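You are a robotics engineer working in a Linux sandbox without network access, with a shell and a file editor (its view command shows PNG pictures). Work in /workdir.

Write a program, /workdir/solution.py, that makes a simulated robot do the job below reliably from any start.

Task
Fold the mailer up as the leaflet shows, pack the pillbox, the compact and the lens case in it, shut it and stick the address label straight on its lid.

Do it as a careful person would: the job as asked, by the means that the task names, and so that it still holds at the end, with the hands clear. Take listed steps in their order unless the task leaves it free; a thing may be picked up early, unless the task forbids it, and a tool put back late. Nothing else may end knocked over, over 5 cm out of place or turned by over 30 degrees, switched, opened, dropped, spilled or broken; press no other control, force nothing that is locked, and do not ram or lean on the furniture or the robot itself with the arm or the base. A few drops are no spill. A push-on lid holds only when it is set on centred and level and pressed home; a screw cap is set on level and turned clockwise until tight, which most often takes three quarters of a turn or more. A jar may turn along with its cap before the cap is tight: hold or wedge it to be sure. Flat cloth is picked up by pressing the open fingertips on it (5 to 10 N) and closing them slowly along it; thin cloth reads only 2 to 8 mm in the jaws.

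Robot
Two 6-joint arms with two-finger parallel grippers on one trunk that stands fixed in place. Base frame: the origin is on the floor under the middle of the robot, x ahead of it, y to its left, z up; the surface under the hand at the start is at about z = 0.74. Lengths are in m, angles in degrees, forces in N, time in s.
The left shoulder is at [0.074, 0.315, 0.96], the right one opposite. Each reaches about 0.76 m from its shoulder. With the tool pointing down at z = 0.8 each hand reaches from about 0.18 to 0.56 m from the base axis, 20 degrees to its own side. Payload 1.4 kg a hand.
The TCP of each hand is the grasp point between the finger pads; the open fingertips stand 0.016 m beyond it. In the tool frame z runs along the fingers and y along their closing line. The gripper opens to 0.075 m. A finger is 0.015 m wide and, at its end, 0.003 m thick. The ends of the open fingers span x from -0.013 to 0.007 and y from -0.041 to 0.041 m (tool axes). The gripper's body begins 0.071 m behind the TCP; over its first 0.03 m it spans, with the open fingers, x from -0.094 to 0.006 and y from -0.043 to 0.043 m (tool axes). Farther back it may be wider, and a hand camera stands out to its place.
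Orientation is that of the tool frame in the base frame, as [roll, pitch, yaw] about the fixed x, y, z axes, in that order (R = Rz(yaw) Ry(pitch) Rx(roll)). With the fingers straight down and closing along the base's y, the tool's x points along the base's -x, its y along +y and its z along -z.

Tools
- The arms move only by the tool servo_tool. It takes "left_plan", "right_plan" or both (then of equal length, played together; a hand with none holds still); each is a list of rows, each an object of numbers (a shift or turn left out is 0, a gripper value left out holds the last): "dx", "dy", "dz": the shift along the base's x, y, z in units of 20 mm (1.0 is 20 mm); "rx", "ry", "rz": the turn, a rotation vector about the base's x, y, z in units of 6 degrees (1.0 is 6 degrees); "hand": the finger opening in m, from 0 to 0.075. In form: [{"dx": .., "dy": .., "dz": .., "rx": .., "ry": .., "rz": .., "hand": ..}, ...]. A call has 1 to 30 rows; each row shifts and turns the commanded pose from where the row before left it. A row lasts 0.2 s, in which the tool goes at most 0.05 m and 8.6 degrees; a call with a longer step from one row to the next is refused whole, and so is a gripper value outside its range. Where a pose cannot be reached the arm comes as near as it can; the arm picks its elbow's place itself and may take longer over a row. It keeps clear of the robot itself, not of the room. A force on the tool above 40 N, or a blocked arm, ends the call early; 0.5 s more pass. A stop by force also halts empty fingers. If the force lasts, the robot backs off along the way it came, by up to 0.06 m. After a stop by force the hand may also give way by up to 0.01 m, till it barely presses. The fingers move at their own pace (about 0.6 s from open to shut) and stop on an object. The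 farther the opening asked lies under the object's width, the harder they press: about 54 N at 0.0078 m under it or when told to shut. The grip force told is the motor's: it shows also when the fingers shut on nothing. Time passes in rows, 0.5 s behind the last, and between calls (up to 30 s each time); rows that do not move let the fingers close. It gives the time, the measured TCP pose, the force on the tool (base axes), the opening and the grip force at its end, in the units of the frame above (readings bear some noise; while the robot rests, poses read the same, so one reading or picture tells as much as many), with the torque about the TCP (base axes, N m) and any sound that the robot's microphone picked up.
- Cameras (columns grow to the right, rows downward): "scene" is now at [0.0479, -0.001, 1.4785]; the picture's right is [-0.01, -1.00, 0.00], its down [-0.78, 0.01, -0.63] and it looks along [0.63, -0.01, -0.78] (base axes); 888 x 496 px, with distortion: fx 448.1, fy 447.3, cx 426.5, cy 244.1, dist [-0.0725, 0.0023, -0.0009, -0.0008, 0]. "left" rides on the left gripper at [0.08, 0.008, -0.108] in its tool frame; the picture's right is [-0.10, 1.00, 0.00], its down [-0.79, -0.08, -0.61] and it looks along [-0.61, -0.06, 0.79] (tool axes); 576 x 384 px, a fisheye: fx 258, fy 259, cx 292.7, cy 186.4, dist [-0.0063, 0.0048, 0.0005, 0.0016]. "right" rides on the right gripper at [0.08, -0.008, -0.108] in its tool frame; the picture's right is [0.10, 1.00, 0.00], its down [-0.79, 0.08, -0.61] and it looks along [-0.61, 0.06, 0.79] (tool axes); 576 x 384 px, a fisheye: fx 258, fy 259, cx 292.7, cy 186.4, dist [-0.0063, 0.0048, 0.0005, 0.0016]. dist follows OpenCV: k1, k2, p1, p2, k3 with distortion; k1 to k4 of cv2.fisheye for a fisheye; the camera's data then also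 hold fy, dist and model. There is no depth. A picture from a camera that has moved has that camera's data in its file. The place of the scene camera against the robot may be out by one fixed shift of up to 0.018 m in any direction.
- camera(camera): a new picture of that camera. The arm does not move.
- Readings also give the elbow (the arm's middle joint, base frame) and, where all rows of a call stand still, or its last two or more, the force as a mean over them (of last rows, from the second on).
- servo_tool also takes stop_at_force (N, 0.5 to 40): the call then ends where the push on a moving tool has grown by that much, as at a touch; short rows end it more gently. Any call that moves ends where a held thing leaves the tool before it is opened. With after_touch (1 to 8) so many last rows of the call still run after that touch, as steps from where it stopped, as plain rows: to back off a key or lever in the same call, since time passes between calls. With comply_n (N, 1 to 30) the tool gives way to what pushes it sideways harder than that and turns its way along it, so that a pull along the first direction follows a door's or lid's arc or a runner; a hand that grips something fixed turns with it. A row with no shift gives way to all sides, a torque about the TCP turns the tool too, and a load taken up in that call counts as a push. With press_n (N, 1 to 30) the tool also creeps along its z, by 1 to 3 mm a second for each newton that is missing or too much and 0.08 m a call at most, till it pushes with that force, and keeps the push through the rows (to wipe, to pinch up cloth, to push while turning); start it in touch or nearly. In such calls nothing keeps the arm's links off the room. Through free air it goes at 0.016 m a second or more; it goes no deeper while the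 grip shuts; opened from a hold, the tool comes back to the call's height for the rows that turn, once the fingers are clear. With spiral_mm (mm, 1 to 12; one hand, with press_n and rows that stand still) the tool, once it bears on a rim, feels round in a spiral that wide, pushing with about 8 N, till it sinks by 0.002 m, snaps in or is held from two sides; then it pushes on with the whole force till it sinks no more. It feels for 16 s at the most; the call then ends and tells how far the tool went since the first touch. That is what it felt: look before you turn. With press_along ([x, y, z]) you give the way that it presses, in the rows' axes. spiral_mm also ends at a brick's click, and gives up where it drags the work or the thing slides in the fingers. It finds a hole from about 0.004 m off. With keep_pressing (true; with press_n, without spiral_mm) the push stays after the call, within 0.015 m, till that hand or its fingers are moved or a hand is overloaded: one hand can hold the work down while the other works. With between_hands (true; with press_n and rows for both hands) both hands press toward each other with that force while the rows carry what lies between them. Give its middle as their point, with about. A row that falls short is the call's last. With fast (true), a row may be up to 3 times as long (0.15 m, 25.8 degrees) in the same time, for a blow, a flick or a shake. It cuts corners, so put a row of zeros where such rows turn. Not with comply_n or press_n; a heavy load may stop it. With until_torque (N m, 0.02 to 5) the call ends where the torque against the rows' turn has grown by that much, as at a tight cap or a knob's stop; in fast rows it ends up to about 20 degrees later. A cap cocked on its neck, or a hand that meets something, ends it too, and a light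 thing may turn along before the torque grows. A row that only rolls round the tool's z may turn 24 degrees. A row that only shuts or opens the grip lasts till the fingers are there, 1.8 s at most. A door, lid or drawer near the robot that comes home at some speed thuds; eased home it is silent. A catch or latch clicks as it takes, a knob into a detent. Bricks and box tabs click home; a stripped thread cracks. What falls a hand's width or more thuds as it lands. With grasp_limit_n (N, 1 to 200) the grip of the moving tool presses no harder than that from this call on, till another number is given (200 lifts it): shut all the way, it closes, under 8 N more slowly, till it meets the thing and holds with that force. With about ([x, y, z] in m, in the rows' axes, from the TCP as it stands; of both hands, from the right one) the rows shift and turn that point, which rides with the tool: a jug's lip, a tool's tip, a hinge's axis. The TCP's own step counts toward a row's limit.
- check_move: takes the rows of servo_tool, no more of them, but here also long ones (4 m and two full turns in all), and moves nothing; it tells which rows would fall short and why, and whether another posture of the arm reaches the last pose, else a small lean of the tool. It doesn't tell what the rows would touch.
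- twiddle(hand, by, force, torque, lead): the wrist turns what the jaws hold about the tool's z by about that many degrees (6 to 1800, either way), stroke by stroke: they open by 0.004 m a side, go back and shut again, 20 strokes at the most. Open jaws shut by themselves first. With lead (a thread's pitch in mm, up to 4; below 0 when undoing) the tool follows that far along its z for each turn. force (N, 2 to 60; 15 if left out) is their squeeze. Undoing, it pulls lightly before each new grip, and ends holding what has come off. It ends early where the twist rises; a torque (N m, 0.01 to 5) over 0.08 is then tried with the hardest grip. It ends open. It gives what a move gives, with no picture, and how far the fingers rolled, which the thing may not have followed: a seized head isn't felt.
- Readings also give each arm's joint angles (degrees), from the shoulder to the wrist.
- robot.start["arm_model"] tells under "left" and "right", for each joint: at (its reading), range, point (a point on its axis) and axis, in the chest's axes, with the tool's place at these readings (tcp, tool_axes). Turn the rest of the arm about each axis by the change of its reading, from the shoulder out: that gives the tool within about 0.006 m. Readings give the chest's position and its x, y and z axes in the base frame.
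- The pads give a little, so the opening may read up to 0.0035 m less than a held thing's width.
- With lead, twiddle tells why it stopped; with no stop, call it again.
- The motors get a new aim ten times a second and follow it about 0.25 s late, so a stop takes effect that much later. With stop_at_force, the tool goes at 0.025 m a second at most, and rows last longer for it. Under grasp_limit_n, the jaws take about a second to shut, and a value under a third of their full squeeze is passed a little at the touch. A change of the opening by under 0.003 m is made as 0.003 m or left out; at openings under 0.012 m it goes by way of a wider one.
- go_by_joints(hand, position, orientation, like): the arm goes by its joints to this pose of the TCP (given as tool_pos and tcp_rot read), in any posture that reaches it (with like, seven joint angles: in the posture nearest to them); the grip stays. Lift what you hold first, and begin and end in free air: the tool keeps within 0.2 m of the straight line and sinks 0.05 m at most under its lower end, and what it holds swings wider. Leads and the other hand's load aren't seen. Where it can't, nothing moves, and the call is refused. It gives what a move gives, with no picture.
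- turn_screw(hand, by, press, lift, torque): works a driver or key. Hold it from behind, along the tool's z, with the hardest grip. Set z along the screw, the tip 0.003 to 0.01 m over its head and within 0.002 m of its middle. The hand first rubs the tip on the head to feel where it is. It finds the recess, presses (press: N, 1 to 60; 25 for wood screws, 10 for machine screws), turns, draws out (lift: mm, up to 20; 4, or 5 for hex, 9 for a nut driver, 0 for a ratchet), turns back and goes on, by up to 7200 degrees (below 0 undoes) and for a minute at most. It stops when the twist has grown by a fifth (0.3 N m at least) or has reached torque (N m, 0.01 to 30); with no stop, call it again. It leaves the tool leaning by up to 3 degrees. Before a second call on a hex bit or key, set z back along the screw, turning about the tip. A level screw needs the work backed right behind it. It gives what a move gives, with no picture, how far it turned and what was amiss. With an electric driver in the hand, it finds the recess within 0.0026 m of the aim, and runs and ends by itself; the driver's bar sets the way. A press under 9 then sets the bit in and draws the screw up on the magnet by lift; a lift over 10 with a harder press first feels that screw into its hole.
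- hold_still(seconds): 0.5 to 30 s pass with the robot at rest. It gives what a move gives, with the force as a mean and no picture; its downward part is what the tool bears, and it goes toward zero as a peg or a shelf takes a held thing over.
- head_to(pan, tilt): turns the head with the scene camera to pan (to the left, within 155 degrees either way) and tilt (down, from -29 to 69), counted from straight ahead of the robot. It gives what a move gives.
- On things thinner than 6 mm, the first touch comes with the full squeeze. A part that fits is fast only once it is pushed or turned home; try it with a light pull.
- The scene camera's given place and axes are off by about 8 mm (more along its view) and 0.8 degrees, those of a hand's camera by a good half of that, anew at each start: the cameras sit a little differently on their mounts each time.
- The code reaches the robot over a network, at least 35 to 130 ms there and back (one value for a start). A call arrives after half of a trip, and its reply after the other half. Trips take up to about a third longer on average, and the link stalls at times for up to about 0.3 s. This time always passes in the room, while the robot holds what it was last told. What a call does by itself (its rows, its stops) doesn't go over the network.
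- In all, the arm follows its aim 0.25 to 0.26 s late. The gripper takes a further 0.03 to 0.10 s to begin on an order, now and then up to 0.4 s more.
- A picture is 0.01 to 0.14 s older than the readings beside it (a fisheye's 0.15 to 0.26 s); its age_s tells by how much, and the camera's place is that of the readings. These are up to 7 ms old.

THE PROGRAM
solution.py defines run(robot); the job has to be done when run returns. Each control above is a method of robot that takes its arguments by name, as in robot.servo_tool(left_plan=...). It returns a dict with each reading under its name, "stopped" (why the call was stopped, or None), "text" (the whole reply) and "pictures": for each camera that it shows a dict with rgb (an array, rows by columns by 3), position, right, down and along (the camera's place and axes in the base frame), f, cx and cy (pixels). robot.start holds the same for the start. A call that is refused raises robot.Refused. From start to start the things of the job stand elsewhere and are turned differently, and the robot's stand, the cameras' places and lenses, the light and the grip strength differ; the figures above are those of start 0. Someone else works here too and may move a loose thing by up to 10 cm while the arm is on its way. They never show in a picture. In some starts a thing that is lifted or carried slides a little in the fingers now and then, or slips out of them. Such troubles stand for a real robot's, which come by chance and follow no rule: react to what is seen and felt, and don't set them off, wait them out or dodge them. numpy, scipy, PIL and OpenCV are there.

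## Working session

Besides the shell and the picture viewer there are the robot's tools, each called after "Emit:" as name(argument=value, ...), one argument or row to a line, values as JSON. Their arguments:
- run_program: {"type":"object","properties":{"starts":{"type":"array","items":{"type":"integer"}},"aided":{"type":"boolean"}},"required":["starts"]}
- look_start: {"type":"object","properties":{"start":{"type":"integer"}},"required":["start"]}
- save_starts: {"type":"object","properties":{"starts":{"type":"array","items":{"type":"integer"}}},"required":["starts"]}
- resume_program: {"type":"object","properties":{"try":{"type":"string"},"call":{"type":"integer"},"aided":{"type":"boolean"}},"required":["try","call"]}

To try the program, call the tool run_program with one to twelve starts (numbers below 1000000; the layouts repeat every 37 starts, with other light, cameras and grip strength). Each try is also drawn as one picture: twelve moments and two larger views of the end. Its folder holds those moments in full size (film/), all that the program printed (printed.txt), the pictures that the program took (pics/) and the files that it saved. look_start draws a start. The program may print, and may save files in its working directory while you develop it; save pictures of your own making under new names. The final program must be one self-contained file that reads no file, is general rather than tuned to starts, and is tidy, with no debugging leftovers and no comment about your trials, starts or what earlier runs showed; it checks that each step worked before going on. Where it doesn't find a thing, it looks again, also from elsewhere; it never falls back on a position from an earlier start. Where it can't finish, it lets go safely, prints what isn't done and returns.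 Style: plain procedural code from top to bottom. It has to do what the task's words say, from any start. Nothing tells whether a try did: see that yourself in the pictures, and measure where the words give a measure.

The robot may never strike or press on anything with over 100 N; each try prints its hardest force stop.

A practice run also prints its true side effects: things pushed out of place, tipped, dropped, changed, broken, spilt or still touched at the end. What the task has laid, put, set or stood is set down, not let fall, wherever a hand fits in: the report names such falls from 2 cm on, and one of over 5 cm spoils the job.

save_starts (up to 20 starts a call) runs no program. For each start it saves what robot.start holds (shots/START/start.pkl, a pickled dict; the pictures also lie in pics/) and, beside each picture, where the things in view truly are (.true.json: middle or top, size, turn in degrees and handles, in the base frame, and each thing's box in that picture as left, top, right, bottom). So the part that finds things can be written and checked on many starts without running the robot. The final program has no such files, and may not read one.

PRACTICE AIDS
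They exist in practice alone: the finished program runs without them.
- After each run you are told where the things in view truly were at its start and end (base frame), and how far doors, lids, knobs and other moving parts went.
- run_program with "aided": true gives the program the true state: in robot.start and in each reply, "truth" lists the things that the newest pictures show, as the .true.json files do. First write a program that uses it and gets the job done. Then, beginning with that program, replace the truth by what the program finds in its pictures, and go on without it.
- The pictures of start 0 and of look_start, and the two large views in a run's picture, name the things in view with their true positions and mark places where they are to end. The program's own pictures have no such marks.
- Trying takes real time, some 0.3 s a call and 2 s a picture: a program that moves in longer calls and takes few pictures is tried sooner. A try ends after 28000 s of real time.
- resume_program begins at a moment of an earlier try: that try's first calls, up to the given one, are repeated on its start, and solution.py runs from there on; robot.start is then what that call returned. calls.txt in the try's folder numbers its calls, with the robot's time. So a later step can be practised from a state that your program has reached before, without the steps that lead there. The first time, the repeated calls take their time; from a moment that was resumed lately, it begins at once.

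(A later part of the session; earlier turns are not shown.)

```bash
cd /workdir; ls -R runs/003_start0 | head -50; cut -c1-420 runs/003_start0/printed.txt | head -90; cat runs/003_start0/calls.txt | cut -c1-200 | head -8
```

```text
runs/003_start0:
calls.txt
film
film.png
pics
printed.txt
solution.py

runs/003_start0/film:
00_0s.png
01_5s.png
02_5s.png
03_11s.png
04_11s.png
05_17s.png
06_17s.png
07_18s.png
08_18s.png
09_22s.png
10_22s.png
11_22s.png

runs/003_start0/pics:
000_left.json
000_left.png
000_right.json
000_right.png
000_scene.json
000_scene.png
023_right.json
023_right.png
024_scene.json
024_scene.png
026_left.json
026_left.png
027_scene.json
027_scene.png
['stopped', 'text', 't', 'left_tool_pos', 'left_tcp_rot', 'left_ft_force', 'left_wrist_torque', 'left_gripper_width', 'left_grip_force', 'left_joint angles', 'left_elbow', 'right_tool_pos', 'right_tcp_rot', 'right_ft_force', 'right_wrist_torque', 'right_gripper_width', 'right_grip_force', 'right_joint angles', 'right_elbow', 'chest position', 'chest axes', 'head pan, tilt', 'truth', 'pictures', 'arm_model']
[{'name': 'mailer', 'centre': [0.463, 0.016, 0.741], 'size': [0.176, 0.113, 0.003], 'yaw': -89.0, 'tilt': 0, 'foot_top_z': [0.74, 0.743]}, {'name': 'pillbox', 'centre': [0.403, 0.433, 0.759], 'size': [0.098, 0.032, 0.018], 'yaw': 62.0, 'tilt': 0, 'foot_top_z': [0.75, 0.768]}, {'name': 'mailer inside', 'top': [0.467, 0.016, 0.743], 'size': [0.132, 0.086], 'yaw': -89.0}, {'name': 'compact', 'centre': [0.474, 0.395, 0.7
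t: 1.0
left_tool_pos: [0.2092, 0.5102, 0.9994]
left_tcp_rot: [179.1, -0.2, -179.2]
left_ft_force: [0.6, -0.5, -0.2]
left_mean force: [0.09, -0.18, -0.19]
left_wrist_torque: [0.01, -0.02, 0.03]
left_gripper_width: 0.075
left_grip_force: 0.1
left_joint angles: [-47.0, 2.6, 0.0, 97.6, 79.3, 90.8, -46.3]
left_elbow: [0.0819, 0.323, 1.2241]
right_tool_pos: [0.2939, -0.4011, 0.9518]
right_tcp_rot: [179.4, -2.1, 179.2]
right_ft_force: [0.0, -0.1, 0.3]
right_mean force: [-0.1, -0.03, 0.11]
right_wrist_torque: [0.0, -0.01, 0.0]
right_gripper_width: 0.075
right_grip_force: 0.0
right_joint angles: [-20.0, 7.5, 0.0, 103.4, 71.2, 90.1, -19.2]
right_elbow: [0.1109, -0.319, 1.2219]
right joints allow a turn about the tool's z of: [140.0, -100.0]
chest position: [-0.0, 0.0, 0.96]
chest axes: [[1.0, 0.0, 0.0], [0.0, 1.0, 0.0], [0.0, 0.0, 1.0]]
head pan, tilt: [-0.6, 51.1] [] 0.8731429576873779 ['stopped', 'text', 't', 'left_tool_pos', 'left_tcp_rot', 'left_ft_force', 'left_mean force', 'left_wrist_torque', 'left_gripper_width', 'left_grip_force', 'left_joint angles', 'left_elbow', 'right_tool_pos', 'right_tcp_rot', 'right_ft_force', 'right_mean force', 'right_wrist_torque', 'right_gripper_width', 'right_grip_force', 'right_joint angles', 'right_elbow', "ri
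[{'name': 'mailer', 'centre': [0.463, 0.016, 0.741], 'size': [0.176, 0.113, 0.003], 'yaw': -89.0, 'tilt': 0, 'foot_top_z': [0.74, 0.743]}, {'name': 'pillbox', 'centre': [0.403, 0.433, 0.759], 'size': [0.098, 0.032, 0.018], 'yaw': 62.0, 'tilt': 0, 'foot_top_z': [0.75, 0.768]}, {'name': 'mailer inside', 'top': [0.467, 0.016, 0.743], 'size': [0.132, 0.086], 'yaw': -89.0}, {'name': 'compact', 'centre': [0.474, 0.395, 0.7
1.8 [0.3109, -0.4029, 0.9516] [179.6, -1.5, 179.6] [-6.1, 1.7, -3.6]
2.7 [0.3329, -0.4041, 0.952] [179.9, -0.6, 179.7] [-8.3, 0.6, -4.7]
3.5 [0.3538, -0.4046, 0.9523] [179.9, -0.5, 179.7] [-8.5, 1.2, -4.6]
4.3 [0.3525, -0.404, 0.9527] [179.8, -0.8, 179.6] [-6.0, 1.4, -3.4]
5.2 [0.3525, -0.404, 0.9528] [179.8, -0.8, 179.6] [-4.3, 0.2, -1.4]
6.0 [0.3526, -0.4041, 0.9528] [179.8, -0.7, 179.6] [0.0, -1.1, 0.3]
6.8 [0.3525, -0.4042, 0.9529] [179.9, -0.7, 179.6] [4.2, -1.9, 2.5]
7.6 [0.3504, -0.404, 0.9515] [179.7, -1.1, 179.5] [5.3, -1.9, 1.5]
8.4 [0.3497, -0.404, 0.9511] [179.7, -1.3, 179.5] [2.9, -1.4, 0.2]
9.2 [0.3497, -0.4036, 0.9512] [179.7, -1.3, 179.6] [2.7, -1.5, -0.7]
10.1 [0.3481, -0.4038, 0.9515] [179.6, -1.6, 179.5] [3.2, -0.6, -1.5]
10.9 [0.3462, -0.4023, 0.9522] [179.4, -2.1, 179.6] [0.8, -1.1, -1.8]
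11.7 [0.3449, -0.4022, 0.9527] [179.3, -2.5, 179.5] [-0.8, 0.0, -3.1]
12.5 [0.3449, -0.4022, 0.9528] [179.3, -2.5, 179.5] [0.1, 0.4, -3.2]
13.3 [0.3449, -0.4022, 0.9529] [179.3, -2.4, 179.5] [-0.7, 0.6, -3.5]
14.2 [0.345, -0.4022, 0.953] [179.3, -2.4, 179.5] [-0.4, 0.8, -3.5]
{'stopped': None, 'text': 'every row is in reach', 'every row is in reach': '', 'truth': [{'name': 'mailer', 'centre': [0.463, 0.016, 0.741], 'size': [0.176, 0.113, 0.003], 'yaw': -89.0, 'tilt': 0, 'foot_top_z': [0.74, 0.743]}, {'name': 'pillbox', 'centre': [0.403, 0.433, 0.759], 'size': [0.098, 0.032, 0.018], 'yaw': 62.0, 'tilt': 0, 'foot_top_z': [0.75, 0.768]}, {'name': 'mailer inside', 'top': [0.467, 0.016, 0.743]
t: 17.5
left_tool_pos: [0.2092, 0.5102, 0.9994]
left_tcp_rot: [179.1, -0.2, -179.2]
left_ft_force: [-0.2, -0.7, -1.0]
left_wrist_torque: [0.0, 0.01, 0.01]
left_gripper_width: 0.075
left_grip_force: 0.1
left_joint angles: [-47.0, 2.6, 0.0, 97.6, 79.3, 90.8, -46.3]
left_elbow: [0.0819, 0.323, 1.2241]
right_tool_pos: [0.609, -0.15, 0.9396]
right_tcp_rot: [179.9, 80.7, -179.3]
right_ft_force: [-6.8, -4.2, 1.8]
right_wrist_torque: [0.1, 0.15, 0.12]
right_gripper_width: 0.075
right_grip_force: 0.1
right_joint angles: [20.6, 30.7, 0.0, 113.8, -44.6, 109.5, 3.3]
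right_elbow: [0.2048, -0.245, 1.1871]
right joints allow a turn about the tool's z of: [110.0, -120.0]
chest position: [-0.0, 0.0, 0.96]
chest axes: [[1.0, 0.0, 0.0], [0.0, 1.0, 0.0], [0.0, 0.0, 1.0]]
head pan, tilt: [-0.6, 51.1]
taken
[{'name': 'mailer', 'centre': [0.463, 0.016, 0.741], 'size': [0.176, 0.113, 0.003], 'yaw': -89.0, 'tilt': 0, 'foot_top_z': [0.74, 0.743]}, {'name': 'pillbox', 'centre': [0.403, 0.433, 0.759], 'size': [0.098, 0.032, 0.018], 'yaw': 62.0, 'tilt': 0, 'foot_top_z': [0.75, 0.768]}, {'name': 'mailer inside', 'top': [0.467, 0.016, 0.743], 'size': [0.132, 0.086], 'yaw': -89.0}, {'name': 'compact', 'centre': [0.474, 0.395, 0.7
t: 22.1
left_tool_pos: [0.4955, 0.0589, 0.9886]
left_tcp_rot: [-171.6, 82.2, 130.0]
left_ft_force: [-6.6, 3.6, 1.3]
left_wrist_torque: [0.1, 0.07, 0.11]
left_gripper_width: 0.0
left_grip_force: 38.1
left_joint angles: [16.6, 15.5, 0.0, 123.8, -39.0, 48.6, -5.7]
left_elbow: [0.1471, 0.2742, 1.2141]
right_tool_pos: [0.6145, -0.1502, 0.9534]
right_tcp_rot: [174.3, 83.7, 174.5]
right_ft_force: [-5.6, -3.1, 0.9]
right_wrist_torque: [0.04, 0.17, 0.13]
right_gripper_width: 0.075
right_grip_force: 0.0
right_joint angles: [20.7, 30.7, 0.0, 113.3, -47.3, 110.2, 3.0]
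right_elbow: [0.2048, -0.245, 1.1871]
left joints allow a turn about the tool's z of: [110.0, -120.0]
chest position: [-0.0, 0.0, 0.96]
chest axes: [[1.0, 0.0, 0.0], [0.0, 1.0, 0.0], [0.0, 0.0, 1.0]]
head pan, tilt: [-0.6, 51.1]
1 1.0 s servo_tool
2 1.8 s servo_tool
3 2.7 s servo_tool
4 3.5 s servo_tool
5 4.3 s servo_tool
6 5.2 s servo_tool
7 6.0 s servo_tool
8 6.8 s servo_tool
```

View /workdir/runs/003_start0/film.png

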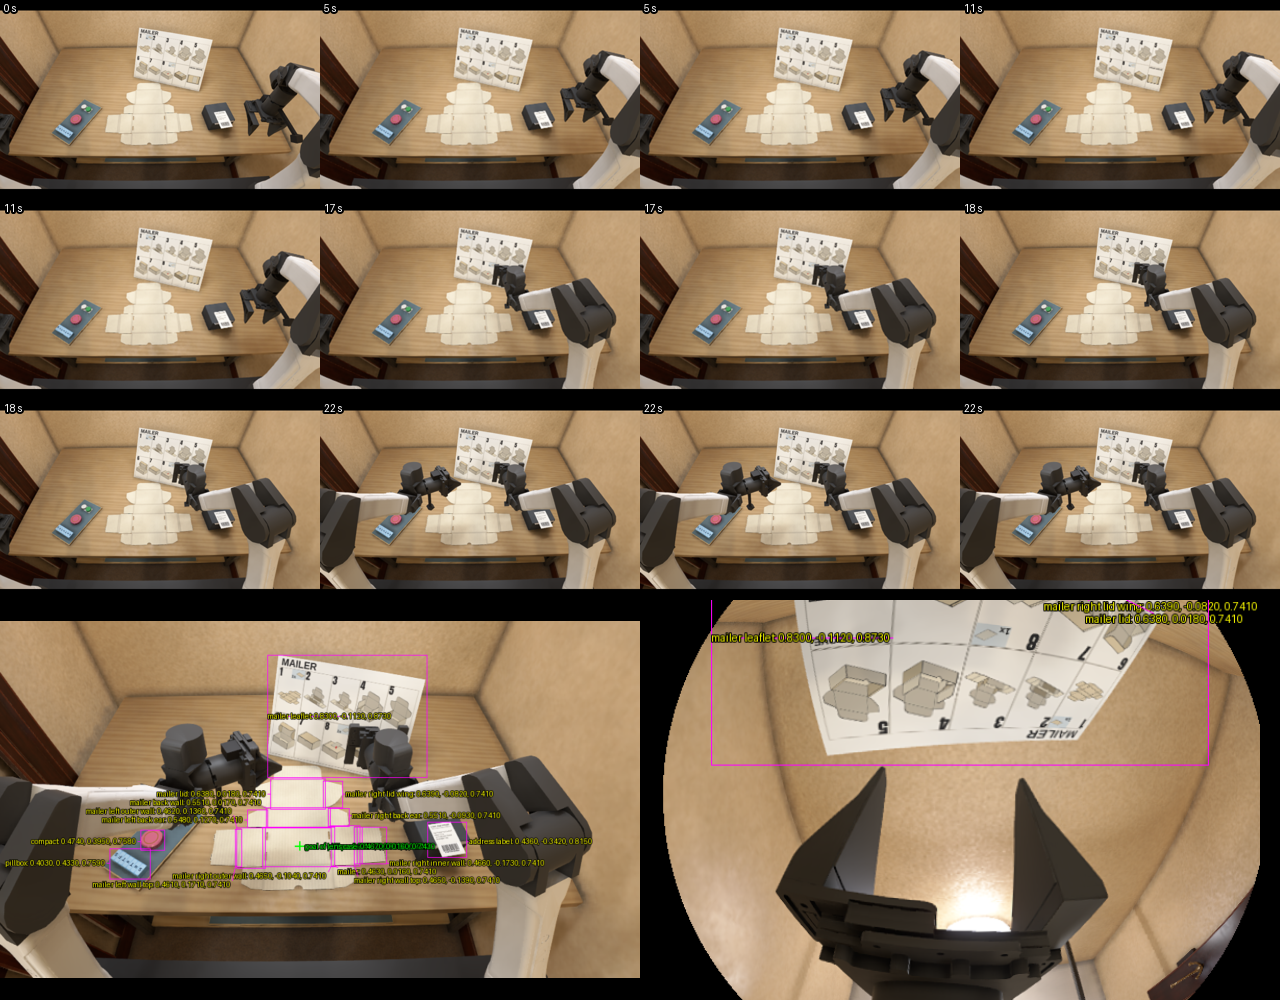

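```bash
cd /workdir; pip list 2>/dev/null | head -40; which gcc g++ cc; python3 - <<'EOF'
import pickle,numpy as np
from scipy.spatial.transform import Rotation as Rot
np.set_printoptions(precision=4,suppress=True)
for s in [0,1,5]:
  d=pickle.load(open(f'shots/{s}/start.pkl','rb'))
  for h in ['left','right']:
    m=d['arm_model'][h]
    P=np.array(m['point']);A=np.array(m['axis']);q=np.radians(m['at']);tcp=np.array(m['tcp']);R=np.array(m['tool_axes']).T
    # zero config
    for i in range(7):
        if not A[i].any(): continue
        r=Rot.from_rotvec(-A[i]/np.linalg.norm(A[i])*(q[i]-(np.pi/2 if i==5 else 0))).as_matrix()
        P[i+1:]=(P[i+1:]-P[i])@r.T+P[i];A[i+1:]=A[i+1:]@r.T;tcp=r@(tcp-P[i])+P[i];R=r@R
    if s==0: print(h,'\n',np.hstack([P,A]))
    print(tcp,R.T.ravel(),d['chest position'],np.array(m['tcp'])+d['chest position']-d[h+'_tool_pos'])
for s in range(37):
  d=pickle.load(open(f'shots/{s}/start.pkl','rb'))
  p=d['pictures']
  print(s,d['left_tool_pos'],d['right_tool_pos'],d['head pan, tilt'],p['scene']['position'],p['scene']['f'],p['scene']['rgb'].shape,p['left']['f'],p['left']['cx'],p['left']['cy'])
EOF
```

```text
left 
 [[ 0.06    0.3    -0.0409  0.      0.     -1.    ]
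 [ 0.08    0.3     0.      0.0001  1.      0.    ]
 [ 0.08    0.3     0.      0.      0.      0.    ]
 [ 0.08    0.3     0.264   0.0001  1.      0.    ]
 [ 0.0201  0.3     0.5089  0.0001  1.      0.    ]
 [-0.0194  0.3001  0.5829 -1.      0.0001  0.0001]
 [ 0.0201  0.3     0.6181 -0.     -0.     -1.    ]]
[0.0641 0.3    0.7492] [ 1.     -0.0002  0.0001  0.0002  1.      0.0001  0.      0.      1.    ] [-0.0, 0.0, 0.96] [-0.0002  0.      0.0001]
right 
 [[ 0.06   -0.3    -0.0409  0.      0.      1.    ]
 [ 0.08   -0.3    -0.      0.      1.      0.    ]
 [ 0.08   -0.3    -0.      0.      0.      0.    ]
 [ 0.08   -0.3     0.264   0.      1.     -0.    ]
 [ 0.02   -0.3     0.509   0.      1.     -0.    ]
 [-0.0195 -0.2999  0.583   1.     -0.0001 -0.    ]
 [ 0.02   -0.3     0.6183  0.      0.0001  1.    ]]
[ 0.064  -0.3     0.7493] [ 1.      0.     -0.0001  0.0001  1.     -0.0001  0.      0.0001  1.    ] [-0.0, 0.0, 0.96] [ 0.      0.0003 -0.0001]
[0.0639 0.3    0.7493] [ 1.     -0.0001 -0.      0.0001  1.      0.      0.     -0.      1.    ] [0.0001, 0.0001, 0.96] [0. 0. 0.]
[ 0.064  -0.3     0.7492] [ 1.     -0.     -0.      0.      1.      0.0001  0.     -0.0001  1.    ] [0.0001, 0.0001, 0.96] [0.0001 0.0003 0.0002]
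[0.064  0.3    0.7493] [ 1.     -0.      0.      0.0001  1.      0.     -0.     -0.      1.0001] [0.0001, -0.0001, 0.96] [ 0.0001 -0.0001  0.    ]
[ 0.0639 -0.3     0.7493] [ 1.      0.     -0.     -0.0001  1.      0.0001 -0.0001 -0.      1.    ] [0.0001, -0.0001, 0.96] [ 0.      0.     -0.0001]
0 [0.2092, 0.5101, 0.9994] [0.2939, -0.4013, 0.9518] [-0.6, 51.1] [ 0.0479 -0.001   1.4785] 448.1 (496, 888, 3) 258.0 292.7 186.4
1 [0.3147, 0.1057, 0.9819] [0.3037, -0.1376, 0.9845] [-9.3, 59.3] [ 0.0349 -0.0132  1.4659] 422.7 (496, 888, 3) 258.0 292.7 186.4
2 [0.2649, 0.5819, 0.9549] [0.2933, -0.4095, 0.9504] [-6.6, 58.3] [ 0.0369 -0.0096  1.4673] 484.6 (496, 888, 3) 258.0 292.7 186.4
3 [0.2131, 0.5028, 1.0246] [0.3708, -0.4539, 0.9554] [-16.1, 63.6] [ 0.0261 -0.0207  1.46  ] 415.0 (496, 888, 3) 258.0 292.7 186.4
4 [0.2831, 0.4314, 1.0029] [0.3758, -0.2293, 0.9552] [-9.9, 52.5] [ 0.0446 -0.0159  1.4762] 437.0 (496, 888, 3) 258.0 292.7 186.4
5 [0.2392, 0.4903, 1.0106] [0.3149, -0.1057, 0.9556] [3.7, 64.2] [0.0278 0.0048 1.4592] 433.0 (496, 888, 3) 258.0 292.7 186.4
6 [0.2213, 0.6162, 0.9562] [0.2731, 0.0039, 0.9554] [16.5, 65.5] [0.0229 0.0203 1.4575] 435.3 (496, 888, 3) 258.0 292.7 186.4
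7 [0.2945, 0.1574, 0.9893] [0.3047, -0.1327, 1.0073] [-7.7, 58.9] [ 0.0358 -0.011   1.4664] 444.2 (496, 888, 3) 258.0 292.7 186.4
8 [0.2189, 0.5118, 0.9871] [0.2682, -0.0513, 0.9549] [9.6, 59.9] [0.0338 0.0135 1.465 ] 432.9 (496, 888, 3) 258.0 292.7 186.4
9 [0.3196, 0.5309, 0.9591] [0.3105, -0.1195, 0.9554] [-16.0, 53.3] [ 0.0413 -0.0251  1.4749] 445.6 (496, 888, 3) 258.0 292.7 186.4
10 [0.2601, 0.4662, 0.9532] [0.3513, -0.1777, 0.955] [-11.5, 52.8] [ 0.0437 -0.0183  1.4757] 395.7 (496, 888, 3) 258.0 292.7 186.4
11 [0.234, 0.4994, 1.0171] [0.2879, -0.4239, 0.9529] [-3.6, 56.6] [ 0.0399 -0.0054  1.4698] 395.9 (496, 888, 3) 258.0 292.7 186.4
12 [0.3432, 0.1965, 0.9537] [0.2862, -0.4161, 0.9519] [-0.2, 60.3] [ 0.0344 -0.0003  1.4644] 421.9 (496, 888, 3) 258.0 292.7 186.4
13 [0.2316, 0.6053, 0.9549] [0.3051, -0.3804, 0.9739] [-8.1, 57.2] [ 0.0384 -0.012   1.469 ] 390.3 (496, 888, 3) 258.0 292.7 186.4
14 [0.2513, 0.5925, 0.9564] [0.2699, -0.0059, 0.9561] [-1.3, 61.7] [ 0.0321 -0.0018  1.4625] 447.3 (496, 888, 3) 258.0 292.7 186.4
15 [0.2324, 0.4999, 1.016] [0.2859, -0.4232, 0.9835] [2.2, 58.0] [0.0379 0.0032 1.4677] 460.1 (496, 888, 3) 258.0 292.7 186.4
16 [0.3042, 0.1371, 0.9546] [0.3196, -0.0965, 0.9553] [-11.3, 62.5] [ 0.0293 -0.015   1.4614] 415.2 (496, 888, 3) 258.0 292.7 186.4
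17 [0.3423, 0.1987, 0.9545] [0.2737, -0.0353, 0.9903] [-5.8, 57.9] [ 0.0377 -0.0085  1.4679] 408.0 (496, 888, 3) 258.0 292.7 186.4
18 [0.2142, 0.5098, 0.9754] [0.2642, -0.055, 0.9557] [-4.0, 54.5] [ 0.0429 -0.0063  1.473 ] 393.1 (496, 888, 3) 258.0 292.7 186.4
19 [0.3197, 0.5351, 0.9558] [0.3023, -0.142, 0.9957] [-20.7, 49.1] [ 0.0443 -0.0341  1.4818] 398.9 (496, 888, 3) 258.0 292.7 186.4
20 [0.2645, 0.4559, 0.9912] [0.3045, -0.1363, 1.0014] [-17.1, 53.2] [ 0.0409 -0.0268  1.475 ] 443.8 (496, 888, 3) 258.0 292.7 186.4
21 [0.2345, 0.4903, 0.9514] [0.3533, -0.4842, 0.9555] [0.5, 63.7] [0.029  0.0006 1.4599] 405.3 (496, 888, 3) 258.0 292.7 186.4
22 [0.2195, 0.5056, 0.994] [0.3257, -0.0762, 0.9554] [2.7, 54.2] [0.0435 0.0042 1.4736] 404.8 (496, 888, 3) 258.0 292.7 186.4
23 [0.3349, 0.2991, 0.977] [0.2987, -0.3928, 0.9518] [-4.6, 62.4] [ 0.0307 -0.0062  1.4615] 390.9 (496, 888, 3) 258.0 292.7 186.4
24 [0.3599, 0.2214, 0.9544] [0.3095, -0.1234, 0.9955] [-15.3, 62.5] [ 0.0282 -0.0204  1.4615] 442.2 (496, 888, 3) 258.0 292.7 186.4
25 [0.2991, 0.1597, 1.0079] [0.3572, -0.1665, 0.9552] [-4.2, 60.8] [ 0.0334 -0.0059  1.4638] 457.8 (496, 888, 3) 258.0 292.7 186.4
26 [0.3254, 0.2904, 1.005] [0.3031, -0.3773, 0.9491] [9.8, 59.0] [0.0352 0.014  1.4662] 446.7 (496, 888, 3) 258.0 292.7 186.4
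27 [0.2102, 0.5106, 1.0127] [0.2654, -0.0588, 0.9552] [-17.0, 54.8] [ 0.0388 -0.0258  1.4726] 392.6 (496, 888, 3) 258.0 292.7 186.4
28 [0.35, 0.3385, 0.9545] [0.2726, -0.0251, 0.9743] [-2.0, 64.5] [ 0.0275 -0.0025  1.4589] 464.2 (496, 888, 3) 258.0 292.7 186.4
29 [0.213, 0.4984, 1.0141] [0.2912, -0.4126, 0.951] [-3.4, 67.5] [ 0.0224 -0.0041  1.4552] 461.3 (496, 888, 3) 258.0 292.7 186.4
30 [0.2824, 0.5703, 0.9558] [0.27, -0.053, 0.9546] [-2.2, 53.6] [ 0.0444 -0.0035  1.4746] 458.3 (496, 888, 3) 258.0 292.7 186.4
31 [0.2806, 0.3138, 1.0272] [0.3031, -0.3792, 0.9775] [6.1, 58.0] [0.0375 0.0089 1.4677] 470.7 (496, 888, 3) 258.0 292.7 186.4
32 [0.2526, 0.473, 0.9523] [0.2731, -0.4527, 0.9801] [-10.5, 52.2] [ 0.0448 -0.0168  1.4766] 407.3 (496, 888, 3) 258.0 292.7 186.4
33 [0.2325, 0.611, 0.9568] [0.3019, -0.3823, 0.9526] [4.3, 53.5] [0.0443 0.0068 1.4746] 443.6 (496, 888, 3) 258.0 292.7 186.4
34 [0.2873, 0.5659, 0.9566] [0.2814, -0.4275, 0.9972] [-4.6, 49.1] [ 0.0502 -0.0077  1.4819] 475.4 (496, 888, 3) 258.0 292.7 186.4
35 [0.2131, 0.516, 1.0046] [0.2954, -0.4001, 0.9499] [6.9, 57.7] [0.0379 0.0101 1.4683] 446.5 (496, 888, 3) 258.0 292.7 186.4
36 [0.2853, 0.5711, 0.9575] [0.3242, -0.0828, 0.955] [-3.8, 49.1] [ 0.0503 -0.0065  1.4819] 424.5 (496, 888, 3) 258.0 292.7 186.4which: no gcc in (/usr/local/sbin:/usr/local/bin:/usr/sbin:/usr/bin:/sbin:/bin)
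which: no g++ in (/usr/local/sbin:/usr/local/bin:/usr/sbin:/usr/bin:/sbin:/bin)
which: no cc in (/usr/local/sbin:/usr/local/bin:/usr/sbin:/usr/bin:/sbin:/bin)
```

```bash
cd /workdir; cat > dev/kin.py <<'EOF'
import math
import numpy as np
import cv2
from scipy.spatial.transform import Rotation as Rot

TABLE = 0.74
SIDE = {'left': 1.0, 'right': -1.0}
Q_LOW = np.radians([-148, -88, 2, -88, -88, -118])
Q_HIGH = np.radians([148, 118, 175, 88, 88, 118])


def rx(a):
    c, s = math.cos(a), math.sin(a)
    return np.array([[1, 0, 0], [0, c, -s], [0, s, c]])


def ry(a):
    c, s = math.cos(a), math.sin(a)
    return np.array([[c, 0, s], [0, 1, 0], [-s, 0, c]])


def rz(a):
    c, s = math.cos(a), math.sin(a)
    return np.array([[c, -s, 0], [s, c, 0], [0, 0, 1]])


def frame(R=None, p=(0, 0, 0)):
    T = np.eye(4)
    if R is not None:
        T[:3, :3] = R
    T[:3, 3] = p
    return T


def inv(T):
    return frame(T[:3, :3].T, -T[:3, :3].T @ T[:3, 3])


def apply(T, pts):
    return np.asarray(pts, float) @ T[:3, :3].T + T[:3, 3]


def rotvec(R):
    return cv2.Rodrigues(np.ascontiguousarray(R))[0].ravel()


def rotmat(v):
    return cv2.Rodrigues(np.asarray(v, float).reshape(3, 1))[0]


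def unit(v):
    v = np.asarray(v, float)
    return v / np.linalg.norm(v)


def links(hand, q):
    """Frames of the six joints and of the TCP."""
    out = []
    T = frame(None, (0.06, 0.3 * SIDE[hand], 0.96))
    steps = ((rz, (0, 0, 0)), (ry, (0.02, 0, 0)), (ry, (0, 0, 0.264)), (ry, (-0.06, 0, 0.245)),
             (rx, (0, 0, 0.074)), (rz, (0, 0, 0)))
    for (turn, shift), a in zip(steps, q):
        T = T @ frame(turn(a), shift)
        out.append(T)
    out.append(T @ frame(None, (0.044, 0, 0.1663)))
    return out


def fk(hand, q):
    return links(hand, q)[-1]


def ik(hand, T):
    """Joint angles for a TCP pose, and the margin (rad) to the nearest limit; below 0 if out of reach."""
    R = T[:3, :3]
    w = T[:3, 3] - R @ (0.044, 0, 0.1663) - (0.06, 0.3 * SIDE[hand], 0.96)
    q1 = math.atan2(w[1], w[0])
    M = rz(-q1) @ R
    q5 = math.asin(max(-1.0, min(1.0, -M[1, 2])))
    pitch = math.atan2(M[0, 2], M[2, 2])
    if pitch < -0.5:
        pitch += 2 * math.pi
    q6 = math.atan2(M[1, 0], M[1, 1])
    r = math.hypot(w[0], w[1]) - 0.02 - 0.074 * math.sin(pitch)
    z = w[2] - 0.074 * math.cos(pitch)
    a, b, bend = 0.264, math.hypot(0.06, 0.245), math.atan2(0.06, 0.245)
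    c = (r * r + z * z - a * a - b * b) / (2 * a * b)
    e = math.acos(max(-1.0, min(1.0, c)))
    q2 = math.atan2(r, z) - math.atan2(b * math.sin(e), a + b * math.cos(e))
    q3 = e + bend
    q = np.array([q1, q2, q3, pitch - q2 - q3, q5, q6])
    margin = min(np.min(q - Q_LOW), np.min(Q_HIGH - q), e - 0.2 if c < 1 else -0.2 - 3 * (c - 1))
    return q, margin


def read_pose(reply, hand):
    R = Rot.from_euler('xyz', reply[hand + '_tcp_rot'], degrees=True).as_matrix()
    return frame(R, reply[hand + '_tool_pos'])


def read_joints(reply, hand):
    a = reply[hand + '_joint angles']
    s = -SIDE[hand]
    return np.radians([s * a[0], a[1], a[3], a[4], s * (a[5] - 90), s * a[6]])


def blend(A, B, s):
    R = rotmat(rotvec(B[:3, :3] @ A[:3, :3].T) * s) @ A[:3, :3]
    return frame(R, A[:3, 3] + s * (B[:3, 3] - A[:3, 3]))


def row_between(A, B):
    d = (B[:3, 3] - A[:3, 3]) / 0.02
    w = np.degrees(rotvec(B[:3, :3] @ A[:3, :3].T)) / 6
    return dict(zip(('dx', 'dy', 'dz', 'rx', 'ry', 'rz'), map(float, np.r_[d, w])))


def tool(p, z, x):
    """TCP pose with its z along z and its x as near to x as can be."""
    z = unit(z)
    x = unit(np.asarray(x, float) - z * np.dot(x, z))
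    return frame(np.c_[x, np.cross(z, x), z], p)
EOF
cat > dev/exp1.py <<'EOF'
import pickle
def run(robot):
    s=robot.start
    cmd={h:read_pose(s,h) for h in SIDE}
    log=[]
    def go(v=0.03,w=0.1,hand=None,extra=0,**tg):
        n=1
        for h,T in tg.items():
            n=max(n,math.ceil(np.linalg.norm(T[:3,3]-cmd[h][:3,3])/v),math.ceil(np.linalg.norm(rotvec(T[:3,:3]@cmd[h][:3,:3].T))/w))
        plans={}
        for h,T in tg.items():
            P=[blend(cmd[h],T,i/n) for i in range(n+1)]
            plans[h+'_plan']=[dict(row_between(a,b),**({} if hand is None else {'hand':hand})) for a,b in zip(P,P[1:])]+[{}]*extra
            cmd[h]=T
        for k in range(0,n+extra,30):
            r=robot.servo_tool(**{kk:vv[k:k+30] for kk,vv in plans.items()})
        if r['stopped']: print(r['stopped'])
        return r
    def show(tag,r,h):
        qc=ik(h,cmd[h])[0]; q=read_joints(r,h)
        print(tag,r['t'],np.round(np.degrees(q-qc),1),np.round(1000*(read_pose(r,h)[:3,3]-cmd[h][:3,3]),1),r[h+'_ft_force'])
    h='right'
    r=go(right=tool((0.42,-0.08,0.88),(0,0,-1),(-1,0,0)));show('arrive',r,h)
    for i in range(5):
        r=robot.hold_still(seconds=0.5);show('hold',r,h)
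    for j in range(6):
        q0=ik(h,cmd[h])[0]
        for d in [6,5,4,3,2,1,0] if j>=3 else [3,2.75,2.5,2.25,2,1.75,0]:
            q=q0.copy();q[j]+=math.radians(d)*(-1 if j in(1,2,3) else 1)
            r=go(right=fk(h,q));show(f'j{j} {d}',r,h)
    r=go(right=tool((0.66,-0.12,0.88),(1,0,-0.1),(0,0,1))) if 0 else None
    r=go(right=tool((0.62,-0.12,1.0),(1,0,-0.5),(0,0,-1)),extra=3)
    r=go(right=tool((0.72,-0.10,0.99),(1,0.1,0.45),(0,0,-1)),extra=3);robot.camera(camera='right')
    r=go(right=tool((0.70,-0.17,0.97),(1,-0.2,0.1),(0,0,-1)),extra=3);robot.camera(camera='right')
    r=go(right=tool((0.72,-0.02,0.97),(1,0.0,0.1),(0,0,-1)),extra=3);robot.camera(camera='right')
    r=go(right=tool((0.42,-0.05,0.9),(0,0,-1),(-1,0,0)),extra=3)
    r=go(left=tool((0.42,0.07,1.03),(0.3,-1,0.1),(0,0,-1)),extra=3);robot.camera(camera='left');robot.camera(camera='right')
    r=go(right=tool((0.42,-0.05,0.9),(0,0,-1),(0,-1,0)),extra=3);robot.camera(camera='left');robot.camera(camera='right')
    r=go(right=tool((0.42,-0.05,0.9),(0,0,-1),(0,-1,0)),extra=5,hand=0.0);robot.camera(camera='left');robot.camera(camera='right')
    robot.camera(camera='scene')
EOF
cat dev/kin.py dev/exp1.py > solution.py; python3 -c "
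exec(open('dev/kin.py').read())
import pickle
d=pickle.load(open('shots/5/start.pkl','rb'))
for h in SIDE: print(np.degrees(ik(h,read_pose(d,h))[0]),np.degrees(read_joints(d,h)))
for h,T in [('right',tool((0.72,-0.10,0.99),(1,0.1,0.45),(0,0,-1))),('right',tool((0.42,-0.05,0.9),(0,0,-1),(0,-1,0))),('left',tool((0.42,0.07,1.03),(0.3,-1,0.1),(0,0,-1)))]: print(ik(h,T))
"
```

```text
[40.23558537  5.05510382 92.42118539 82.57953963 -0.56292152 39.33670739] [40.2  5.1 92.4 82.6 -0.6 39.4]
[32.6336814  17.95874102 89.24224775 71.94160166 -0.99745487 31.93887597] [32.7 18.  89.2 72.  -1.  31.9]
(array([ 0.35689924,  1.09280696,  1.35666304, -1.31228587,  0.23432803,
       -0.10709247]), np.float64(0.2236038702957479))
(array([ 0.68482125,  0.8174187 ,  0.99475402,  1.32941993, -0.        ,
       -0.88597508]), np.float64(0.20646981125532626))
(array([-0.21333337,  0.17366048,  2.41211777, -1.21050364,  1.05782141,
       -0.17087753]), np.float64(0.3253861006565655))
```

Emit:
run_program(
  starts=[0],
)

```text
start 0: the program ran to its end; ended at 74 s after 66 calls; force stops 0; side effects: none; picture: runs/004_start0/film.png
truly, at the start (base frame, m): mailer middle [0.463, 0.016, 0.741], turned -89.0 degrees; pillbox middle [0.403, 0.433, 0.759], turned 62.0 degrees; mailer inside top [0.467, 0.016, 0.743], turned -89.0 degrees; compact middle [0.474, 0.395, 0.758], turned 62.0 degrees; lens case middle [0.544, 0.357, 0.758], turned 62.0 degrees; address label middle [0.436, -0.342, 0.815], turned -82.0 degrees; label feeder middle [0.474, -0.336, 0.777], turned -82.0 degrees; mailer right inner wall middle [0.466, -0.173, 0.741], turned to 0.0 degrees (shut 90.0, open 0.0); mailer right wall top middle [0.465, -0.139, 0.741], turned to 0.0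 degrees (shut 90.0, open 0.0); mailer right front ear middle [0.378, -0.095, 0.741], turned to -0.0 degrees (shut 90.0, open 0.0); lost property board middle [0.478, 0.392, 0.745], turned 62.0 degrees; mailer right outer wall middle [0.465, -0.104, 0.741], turned to -0.0 degrees (shut 90.0, open 0.0)
truly, at the end (base frame, m): mailer middle [0.463, 0.016, 0.741], turned -89.0 degrees; pillbox middle [0.403, 0.433, 0.759], turned 62.0 degrees; mailer inside top [0.467, 0.016, 0.743], turned -89.0 degrees; lens case middle [0.544, 0.357, 0.758], turned 62.0 degrees; address label middle [0.436, -0.342, 0.815], turned -82.0 degrees; mailer right front ear middle [0.378, -0.095, 0.741], turned to -0.0 degrees (shut 90.0, open 0.0); mailer right outer wall middle [0.465, -0.104, 0.741], turned to -0.0 degrees (shut 90.0, open 0.0); mailer front wall middle [0.376, 0.015, 0.741], turned to 0.0 degrees (shut 90.0, open 0.0); mailer right wall top middle [0.465, -0.139, 0.741], turned to 0.0 degrees (shut 90.0, open 0.0); mailer right inner wall middle [0.466, -0.173, 0.741], turned to 0.0 degrees (shut 90.0, open 0.0); mailer right back ear middle [0.551, -0.093, 0.741], turned to 0.0 degrees (shut 90.0, open 0.0); mailer back wall middle [0.551, 0.017, 0.741], turned to -0.0 degrees (shut 90.0, open 0.0); mailer left front ear middle [0.375, 0.124, 0.741], turned to -0.0 degrees (shut 90.0, open 0.0); mailer left outer wall middle [0.462, 0.136, 0.741], turned to -0.0 degrees (shut 90.0, open 0.0); mailer right lid wing middle [0.639, -0.082, 0.741], turned to 0.0 degrees (shut 90.0, open 0.0); mailer left back ear middle [0.548, 0.127, 0.741], turned to 0.0 degrees (shut 90.0, open 0.0)
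truly, parts that move: mailer right inner wall turns from 90 (shut) to 0 (open) degrees: 0 at the start, 0 to 0 on the way, 0 at the end; mailer right wall top turns from 90 (shut) to 0 (open) degrees: 0 at the start, 0 to 0 on the way, 0 at the end; mailer right front ear turns from 90 (shut) to 0 (open) degrees: -0 at the start, -0 to -0 on the way, -0 at the end; mailer right outer wall turns from 90 (shut) to 0 (open) degrees: -0 at the start, -0 to -0 on the way, -0 at the end; mailer front wall turns from 90 (shut) to 0 (open) degrees: 0 at the start, 0 to 0 on the way, 0 at the end; mailer right back ear turns from 90 (shut) to 0 (open) degrees: 0 at the start, 0 to 0 on the way, 0 at the end; mailer back wall turns from 90 (shut) to 0 (open) degrees: -0 at the start, -0 to -0 on the way, -0 at the end; mailer left front ear turns from 90 (shut) to 0 (open) degrees: -0 at the start, -0 to -0 on the way, -0 at the end
.3] [0.1, 0.7, -3.0]
j1 2.5 17.0 [ 0.2  1.1  0.5 -0.9 -0.5 -0.6] [-1.2  2.5 -9.5] [4.8, 2.5, -0.6]
j1 2.25 17.8 [ 0.2  0.8  0.5 -1.  -0.5 -0.6] [-0.8  2.8 -7.7] [5.1, 3.8, 0.5]
j1 2 18.6 [ 0.3  0.6  0.5 -0.9 -0.5 -0.6] [-1.   2.9 -6.1] [-1.1, 0.3, -3.2]
j1 1.75 19.5 [ 0.2  0.4  0.6 -0.8 -0.5 -0.5] [-1.   2.7 -4.4] [-5.4, -3.1, -2.9]
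j1 0 20.3 [ 0.2 -1.4  0.6 -1.  -0.6 -0.6] [1.1 4.  7.2] [-3.9, -1.0, 1.9]
j2 3 21.2 [ 0.2 -1.2  0.7 -0.9 -0.5 -0.6] [0.  3.3 6.2] [-9.3, -5.0, -2.2]
j2 2.75 22.0 [ 0.2 -1.2  0.4 -1.  -0.5 -0.5] [1.4 4.1 7.2] [-3.2, -0.8, 1.1]
j2 2.5 22.9 [ 0.2 -1.2  0.2 -0.9 -0.5 -0.6] [2.2 4.4 8.1] [-5.1, -2.7, 0.6]
j2 2.25 23.7 [ 0.2 -1.2 -0.1 -0.9 -0.5 -0.5] [3.2 5.  9.1] [-1.0, 0.4, 2.4]
j2 2 24.5 [ 0.2 -1.2 -0.3 -0.9 -0.5 -0.5] [3.9 5.4 9.8] [-3.9, -2.2, 0.5]
j2 1.75 25.3 [ 0.2 -1.2 -0.5 -0.9 -0.5 -0.5] [ 4.9  6.1 10.3] [1.2, 1.1, 2.8]
j2 0 26.1 [ 0.2 -1.1 -0.6 -0.8 -0.5 -0.5] [ 5.2  6.1 10.3] [0.7, 0.7, 2.3]
j3 6 27.2 [ 0.3 -1.1 -0.6  2.  -0.5 -0.5] [-5.8  1.1 11.7] [-5.5, -3.5, 1.9]
j3 5 28.0 [ 0.2 -1.1 -0.5  0.8 -0.5 -0.5] [-1.1  2.6 11.1] [2.0, 0.6, 3.3]
j3 4 28.8 [ 0.2 -1.1 -0.5 -0.1 -0.5 -0.5] [ 2.2  4.6 10.5] [-5.2, -3.3, 0.4]
j3 3 29.8 [ 0.2 -1.1 -0.2 -1.1 -0.5 -0.5] [4.5 5.8 8.6] [-1.3, 0.6, 1.9]
j3 2 30.6 [ 0.2 -1.1 -0.2 -1.7 -0.5 -0.5] [6.7 7.1 8.2] [-2.2, -0.6, 0.7]
j3 1 31.5 [ 0.3 -1.1 -0.2 -1.7 -0.5 -0.5] [6.6 7.4 8. ] [-0.8, -0.6, 1.6]
j3 0 32.3 [ 0.3 -1.1 -0.2 -1.6 -0.5 -0.5] [5.8 7.4 7.6] [-2.7, -2.3, 0.6]
j4 6 33.3 [ 0.3 -1.  -0.2 -1.  -1.3 -0.5] [2.8 8.  7.7] [-5.0, -1.9, 0.0]
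j4 5 34.1 [ 0.2 -1.  -0.2 -0.9  0.1 -0.4] [4.5 4.3 7.7] [-4.2, -3.7, 1.0]
j4 4 35.0 [ 0.2 -1.  -0.2 -0.9  0.7 -0.4] [5.5 2.3 7.6] [-5.0, -2.3, 0.6]
j4 3 35.9 [ 0.2 -1.  -0.2 -1.   0.9 -0.4] [6.  2.3 7.4] [0.1, -0.8, 1.7]
j4 2 36.7 [ 0.2 -1.  -0.2 -0.9  0.9 -0.4] [5.6 1.6 7.1] [-6.6, -3.5, -1.3]
j4 1 37.5 [ 0.2 -1.  -0.2 -1.   1.1 -0.4] [6.1 2.  7. ] [-0.4, -1.2, 2.1]
j4 0 38.4 [ 0.2 -1.  -0.2 -1.   1.  -0.4] [5.6 2.  7. ] [-4.6, -1.9, 0.8]
j5 6 39.4 [ 0.2 -1.  -0.2 -1.   0.6 -1.4] [5.2 2.  7. ] [-3.5, -2.1, 0.2]
j5 5 40.2 [ 0.2 -1.  -0.2 -0.9  0.6  0.2] [5.1 2.9 7. ] [-8.8, -4.2, 0.3]
j5 4 41.0 [ 0.2 -1.  -0.2 -1.   0.6  1. ] [5.4 3.8 7. ] [-3.3, -2.3, 1.1]
j5 3 41.9 [ 0.2 -1.  -0.2 -1.   0.6  1.2] [5.5 3.9 6.9] [-1.9, -0.6, 1.6]
j5 2 42.7 [ 0.2 -1.  -0.2 -1.   0.6  1. ] [5.5 3.9 6.6] [-1.9, -0.8, 0.3]
j5 1 43.5 [ 0.2 -1.  -0.2 -1.   0.6  1.1] [5.5 3.9 6.6] [-1.6, -0.2, 0.9]
j5 0 44.4 [ 0.2 -1.  -0.2 -1.   0.6  1.1] [5.2 3.5 6.6] [-2.6, -0.9, 2.0]
```

```bash
cd /workdir; head -16 runs/004_start0/printed.txt; ls runs/004_start0/pics | grep png; cat > dev/mont.py <<'EOF'
import sys,cv2,numpy as np
def mont(ims,cols,out,scale=1.0):
    ims=[cv2.resize(i,None,fx=scale,fy=scale,interpolation=cv2.INTER_CUBIC if scale>1 else cv2.INTER_AREA) if scale!=1 else i for i in ims]
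    H=max(i.shape[0] for i in ims);W=max(i.shape[1] for i in ims)
    rows=(len(ims)+cols-1)//cols
    m=np.zeros((rows*H,cols*W,3),np.uint8)
    for k,i in enumerate(ims): m[k//cols*H:k//cols*H+i.shape[0],k%cols*W:k%cols*W+i.shape[1]]=i
    cv2.imwrite(out,m)
if __name__=='__main__':
    ims=[]
    for f in sys.argv[3:]:
        i=cv2.imread(f)
        if 'left' in f or 'right' in f: i=i[::-1,::-1].copy()
        cv2.putText(i,f.split('/')[-1][:-4],(3,14),0,0.5,(0,255,255),1); ims.append(i)
    mont(ims,int(sys.argv[1]),'/tmp/a.png',float(sys.argv[2]))
EOF
python3 dev/mont.py 3 1.15 $(ls runs/004_start0/pics/*t.png | tail -9)
```

```text
arrive 3.0 [-0.2 -1.5  1.1 -2.1 -0.6 -1.2] [4.6 2.3 5.1] [-10.6, -6.2, -1.9]
hold 4.1 [-0.2 -1.4  1.  -1.  -0.6 -0.7] [1.3 0.7 5.9] [-11.5, -6.2, -2.9]
hold 5.2 [-0.2 -1.4  1.  -1.  -0.6 -0.7] [1.4 0.7 5.9] [-10.7, -6.0, -2.2]
hold 6.3 [-0.2 -1.4  1.  -1.  -0.6 -0.7] [1.4 0.8 5.9] [-11.5, -6.7, -2.3]
hold 7.5 [-0.2 -1.4  0.9 -0.9 -0.6 -0.7] [1.5 0.9 6. ] [-10.6, -5.7, -3.1]
hold 8.6 [-0.2 -1.4  0.9 -0.9 -0.6 -0.7] [1.5 0.9 6. ] [-9.2, -6.4, -1.7]
j0 3 9.4 [ 0.  -1.3  0.7 -0.8 -0.6 -0.6] [0.6 2.1 6.1] [-12.4, -6.9, -2.1]
j0 2.75 10.2 [ 0.3 -1.3  0.6 -0.8 -0.6 -0.6] [-0.   3.7  6.4] [-11.7, -6.8, -2.7]
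j0 2.5 11.0 [ 0.3 -1.3  0.6 -0.8 -0.6 -0.6] [-0.3  4.2  6.5] [-9.6, -5.7, -1.3]
j0 2.25 12.0 [ 0.6 -1.3  0.6 -0.8 -0.6 -0.7] [-1.   5.5  6.5] [-9.2, -5.0, -1.4]
j0 2 12.9 [ 0.6 -1.3  0.6 -0.8 -0.6 -0.6] [-1.6  6.2  6.5] [-8.4, -5.0, -1.9]
j0 1.75 13.7 [ 0.6 -1.3  0.6 -0.8 -0.5 -0.6] [-0.8  5.5  6.6] [-8.4, -3.9, -1.7]
j0 0 14.5 [ 0.2 -1.3  0.7 -0.9 -0.6 -0.6] [0.4 4.1 6.7] [-5.6, -2.6, -0.1]
j1 3 15.4 [ 0.2  1.6  0.6 -0.8 -0.5 -0.6] [ -2.4   1.9 -13.4] [-3.1, -1.0, -3.8]
j1 2.75 16.2 [ 0.2  1.4  0.5 -0.8 -0.5 -0.6] [ -1.8   2.2 -11.3] [0.1, 0.7, -3.0]
j1 2.5 17.0 [ 0.2  1.1  0.5 -0.9 -0.5 -0.6] [-1.2  2.5 -9.5] [4.8, 2.5, -0.6]
000_left.png
000_right.png
000_scene.png
060_right.png
063_right.png
065_right.png
070_left.png
071_right.png
073_left.png
074_right.png
077_left.png
078_right.png
079_scene.png
```

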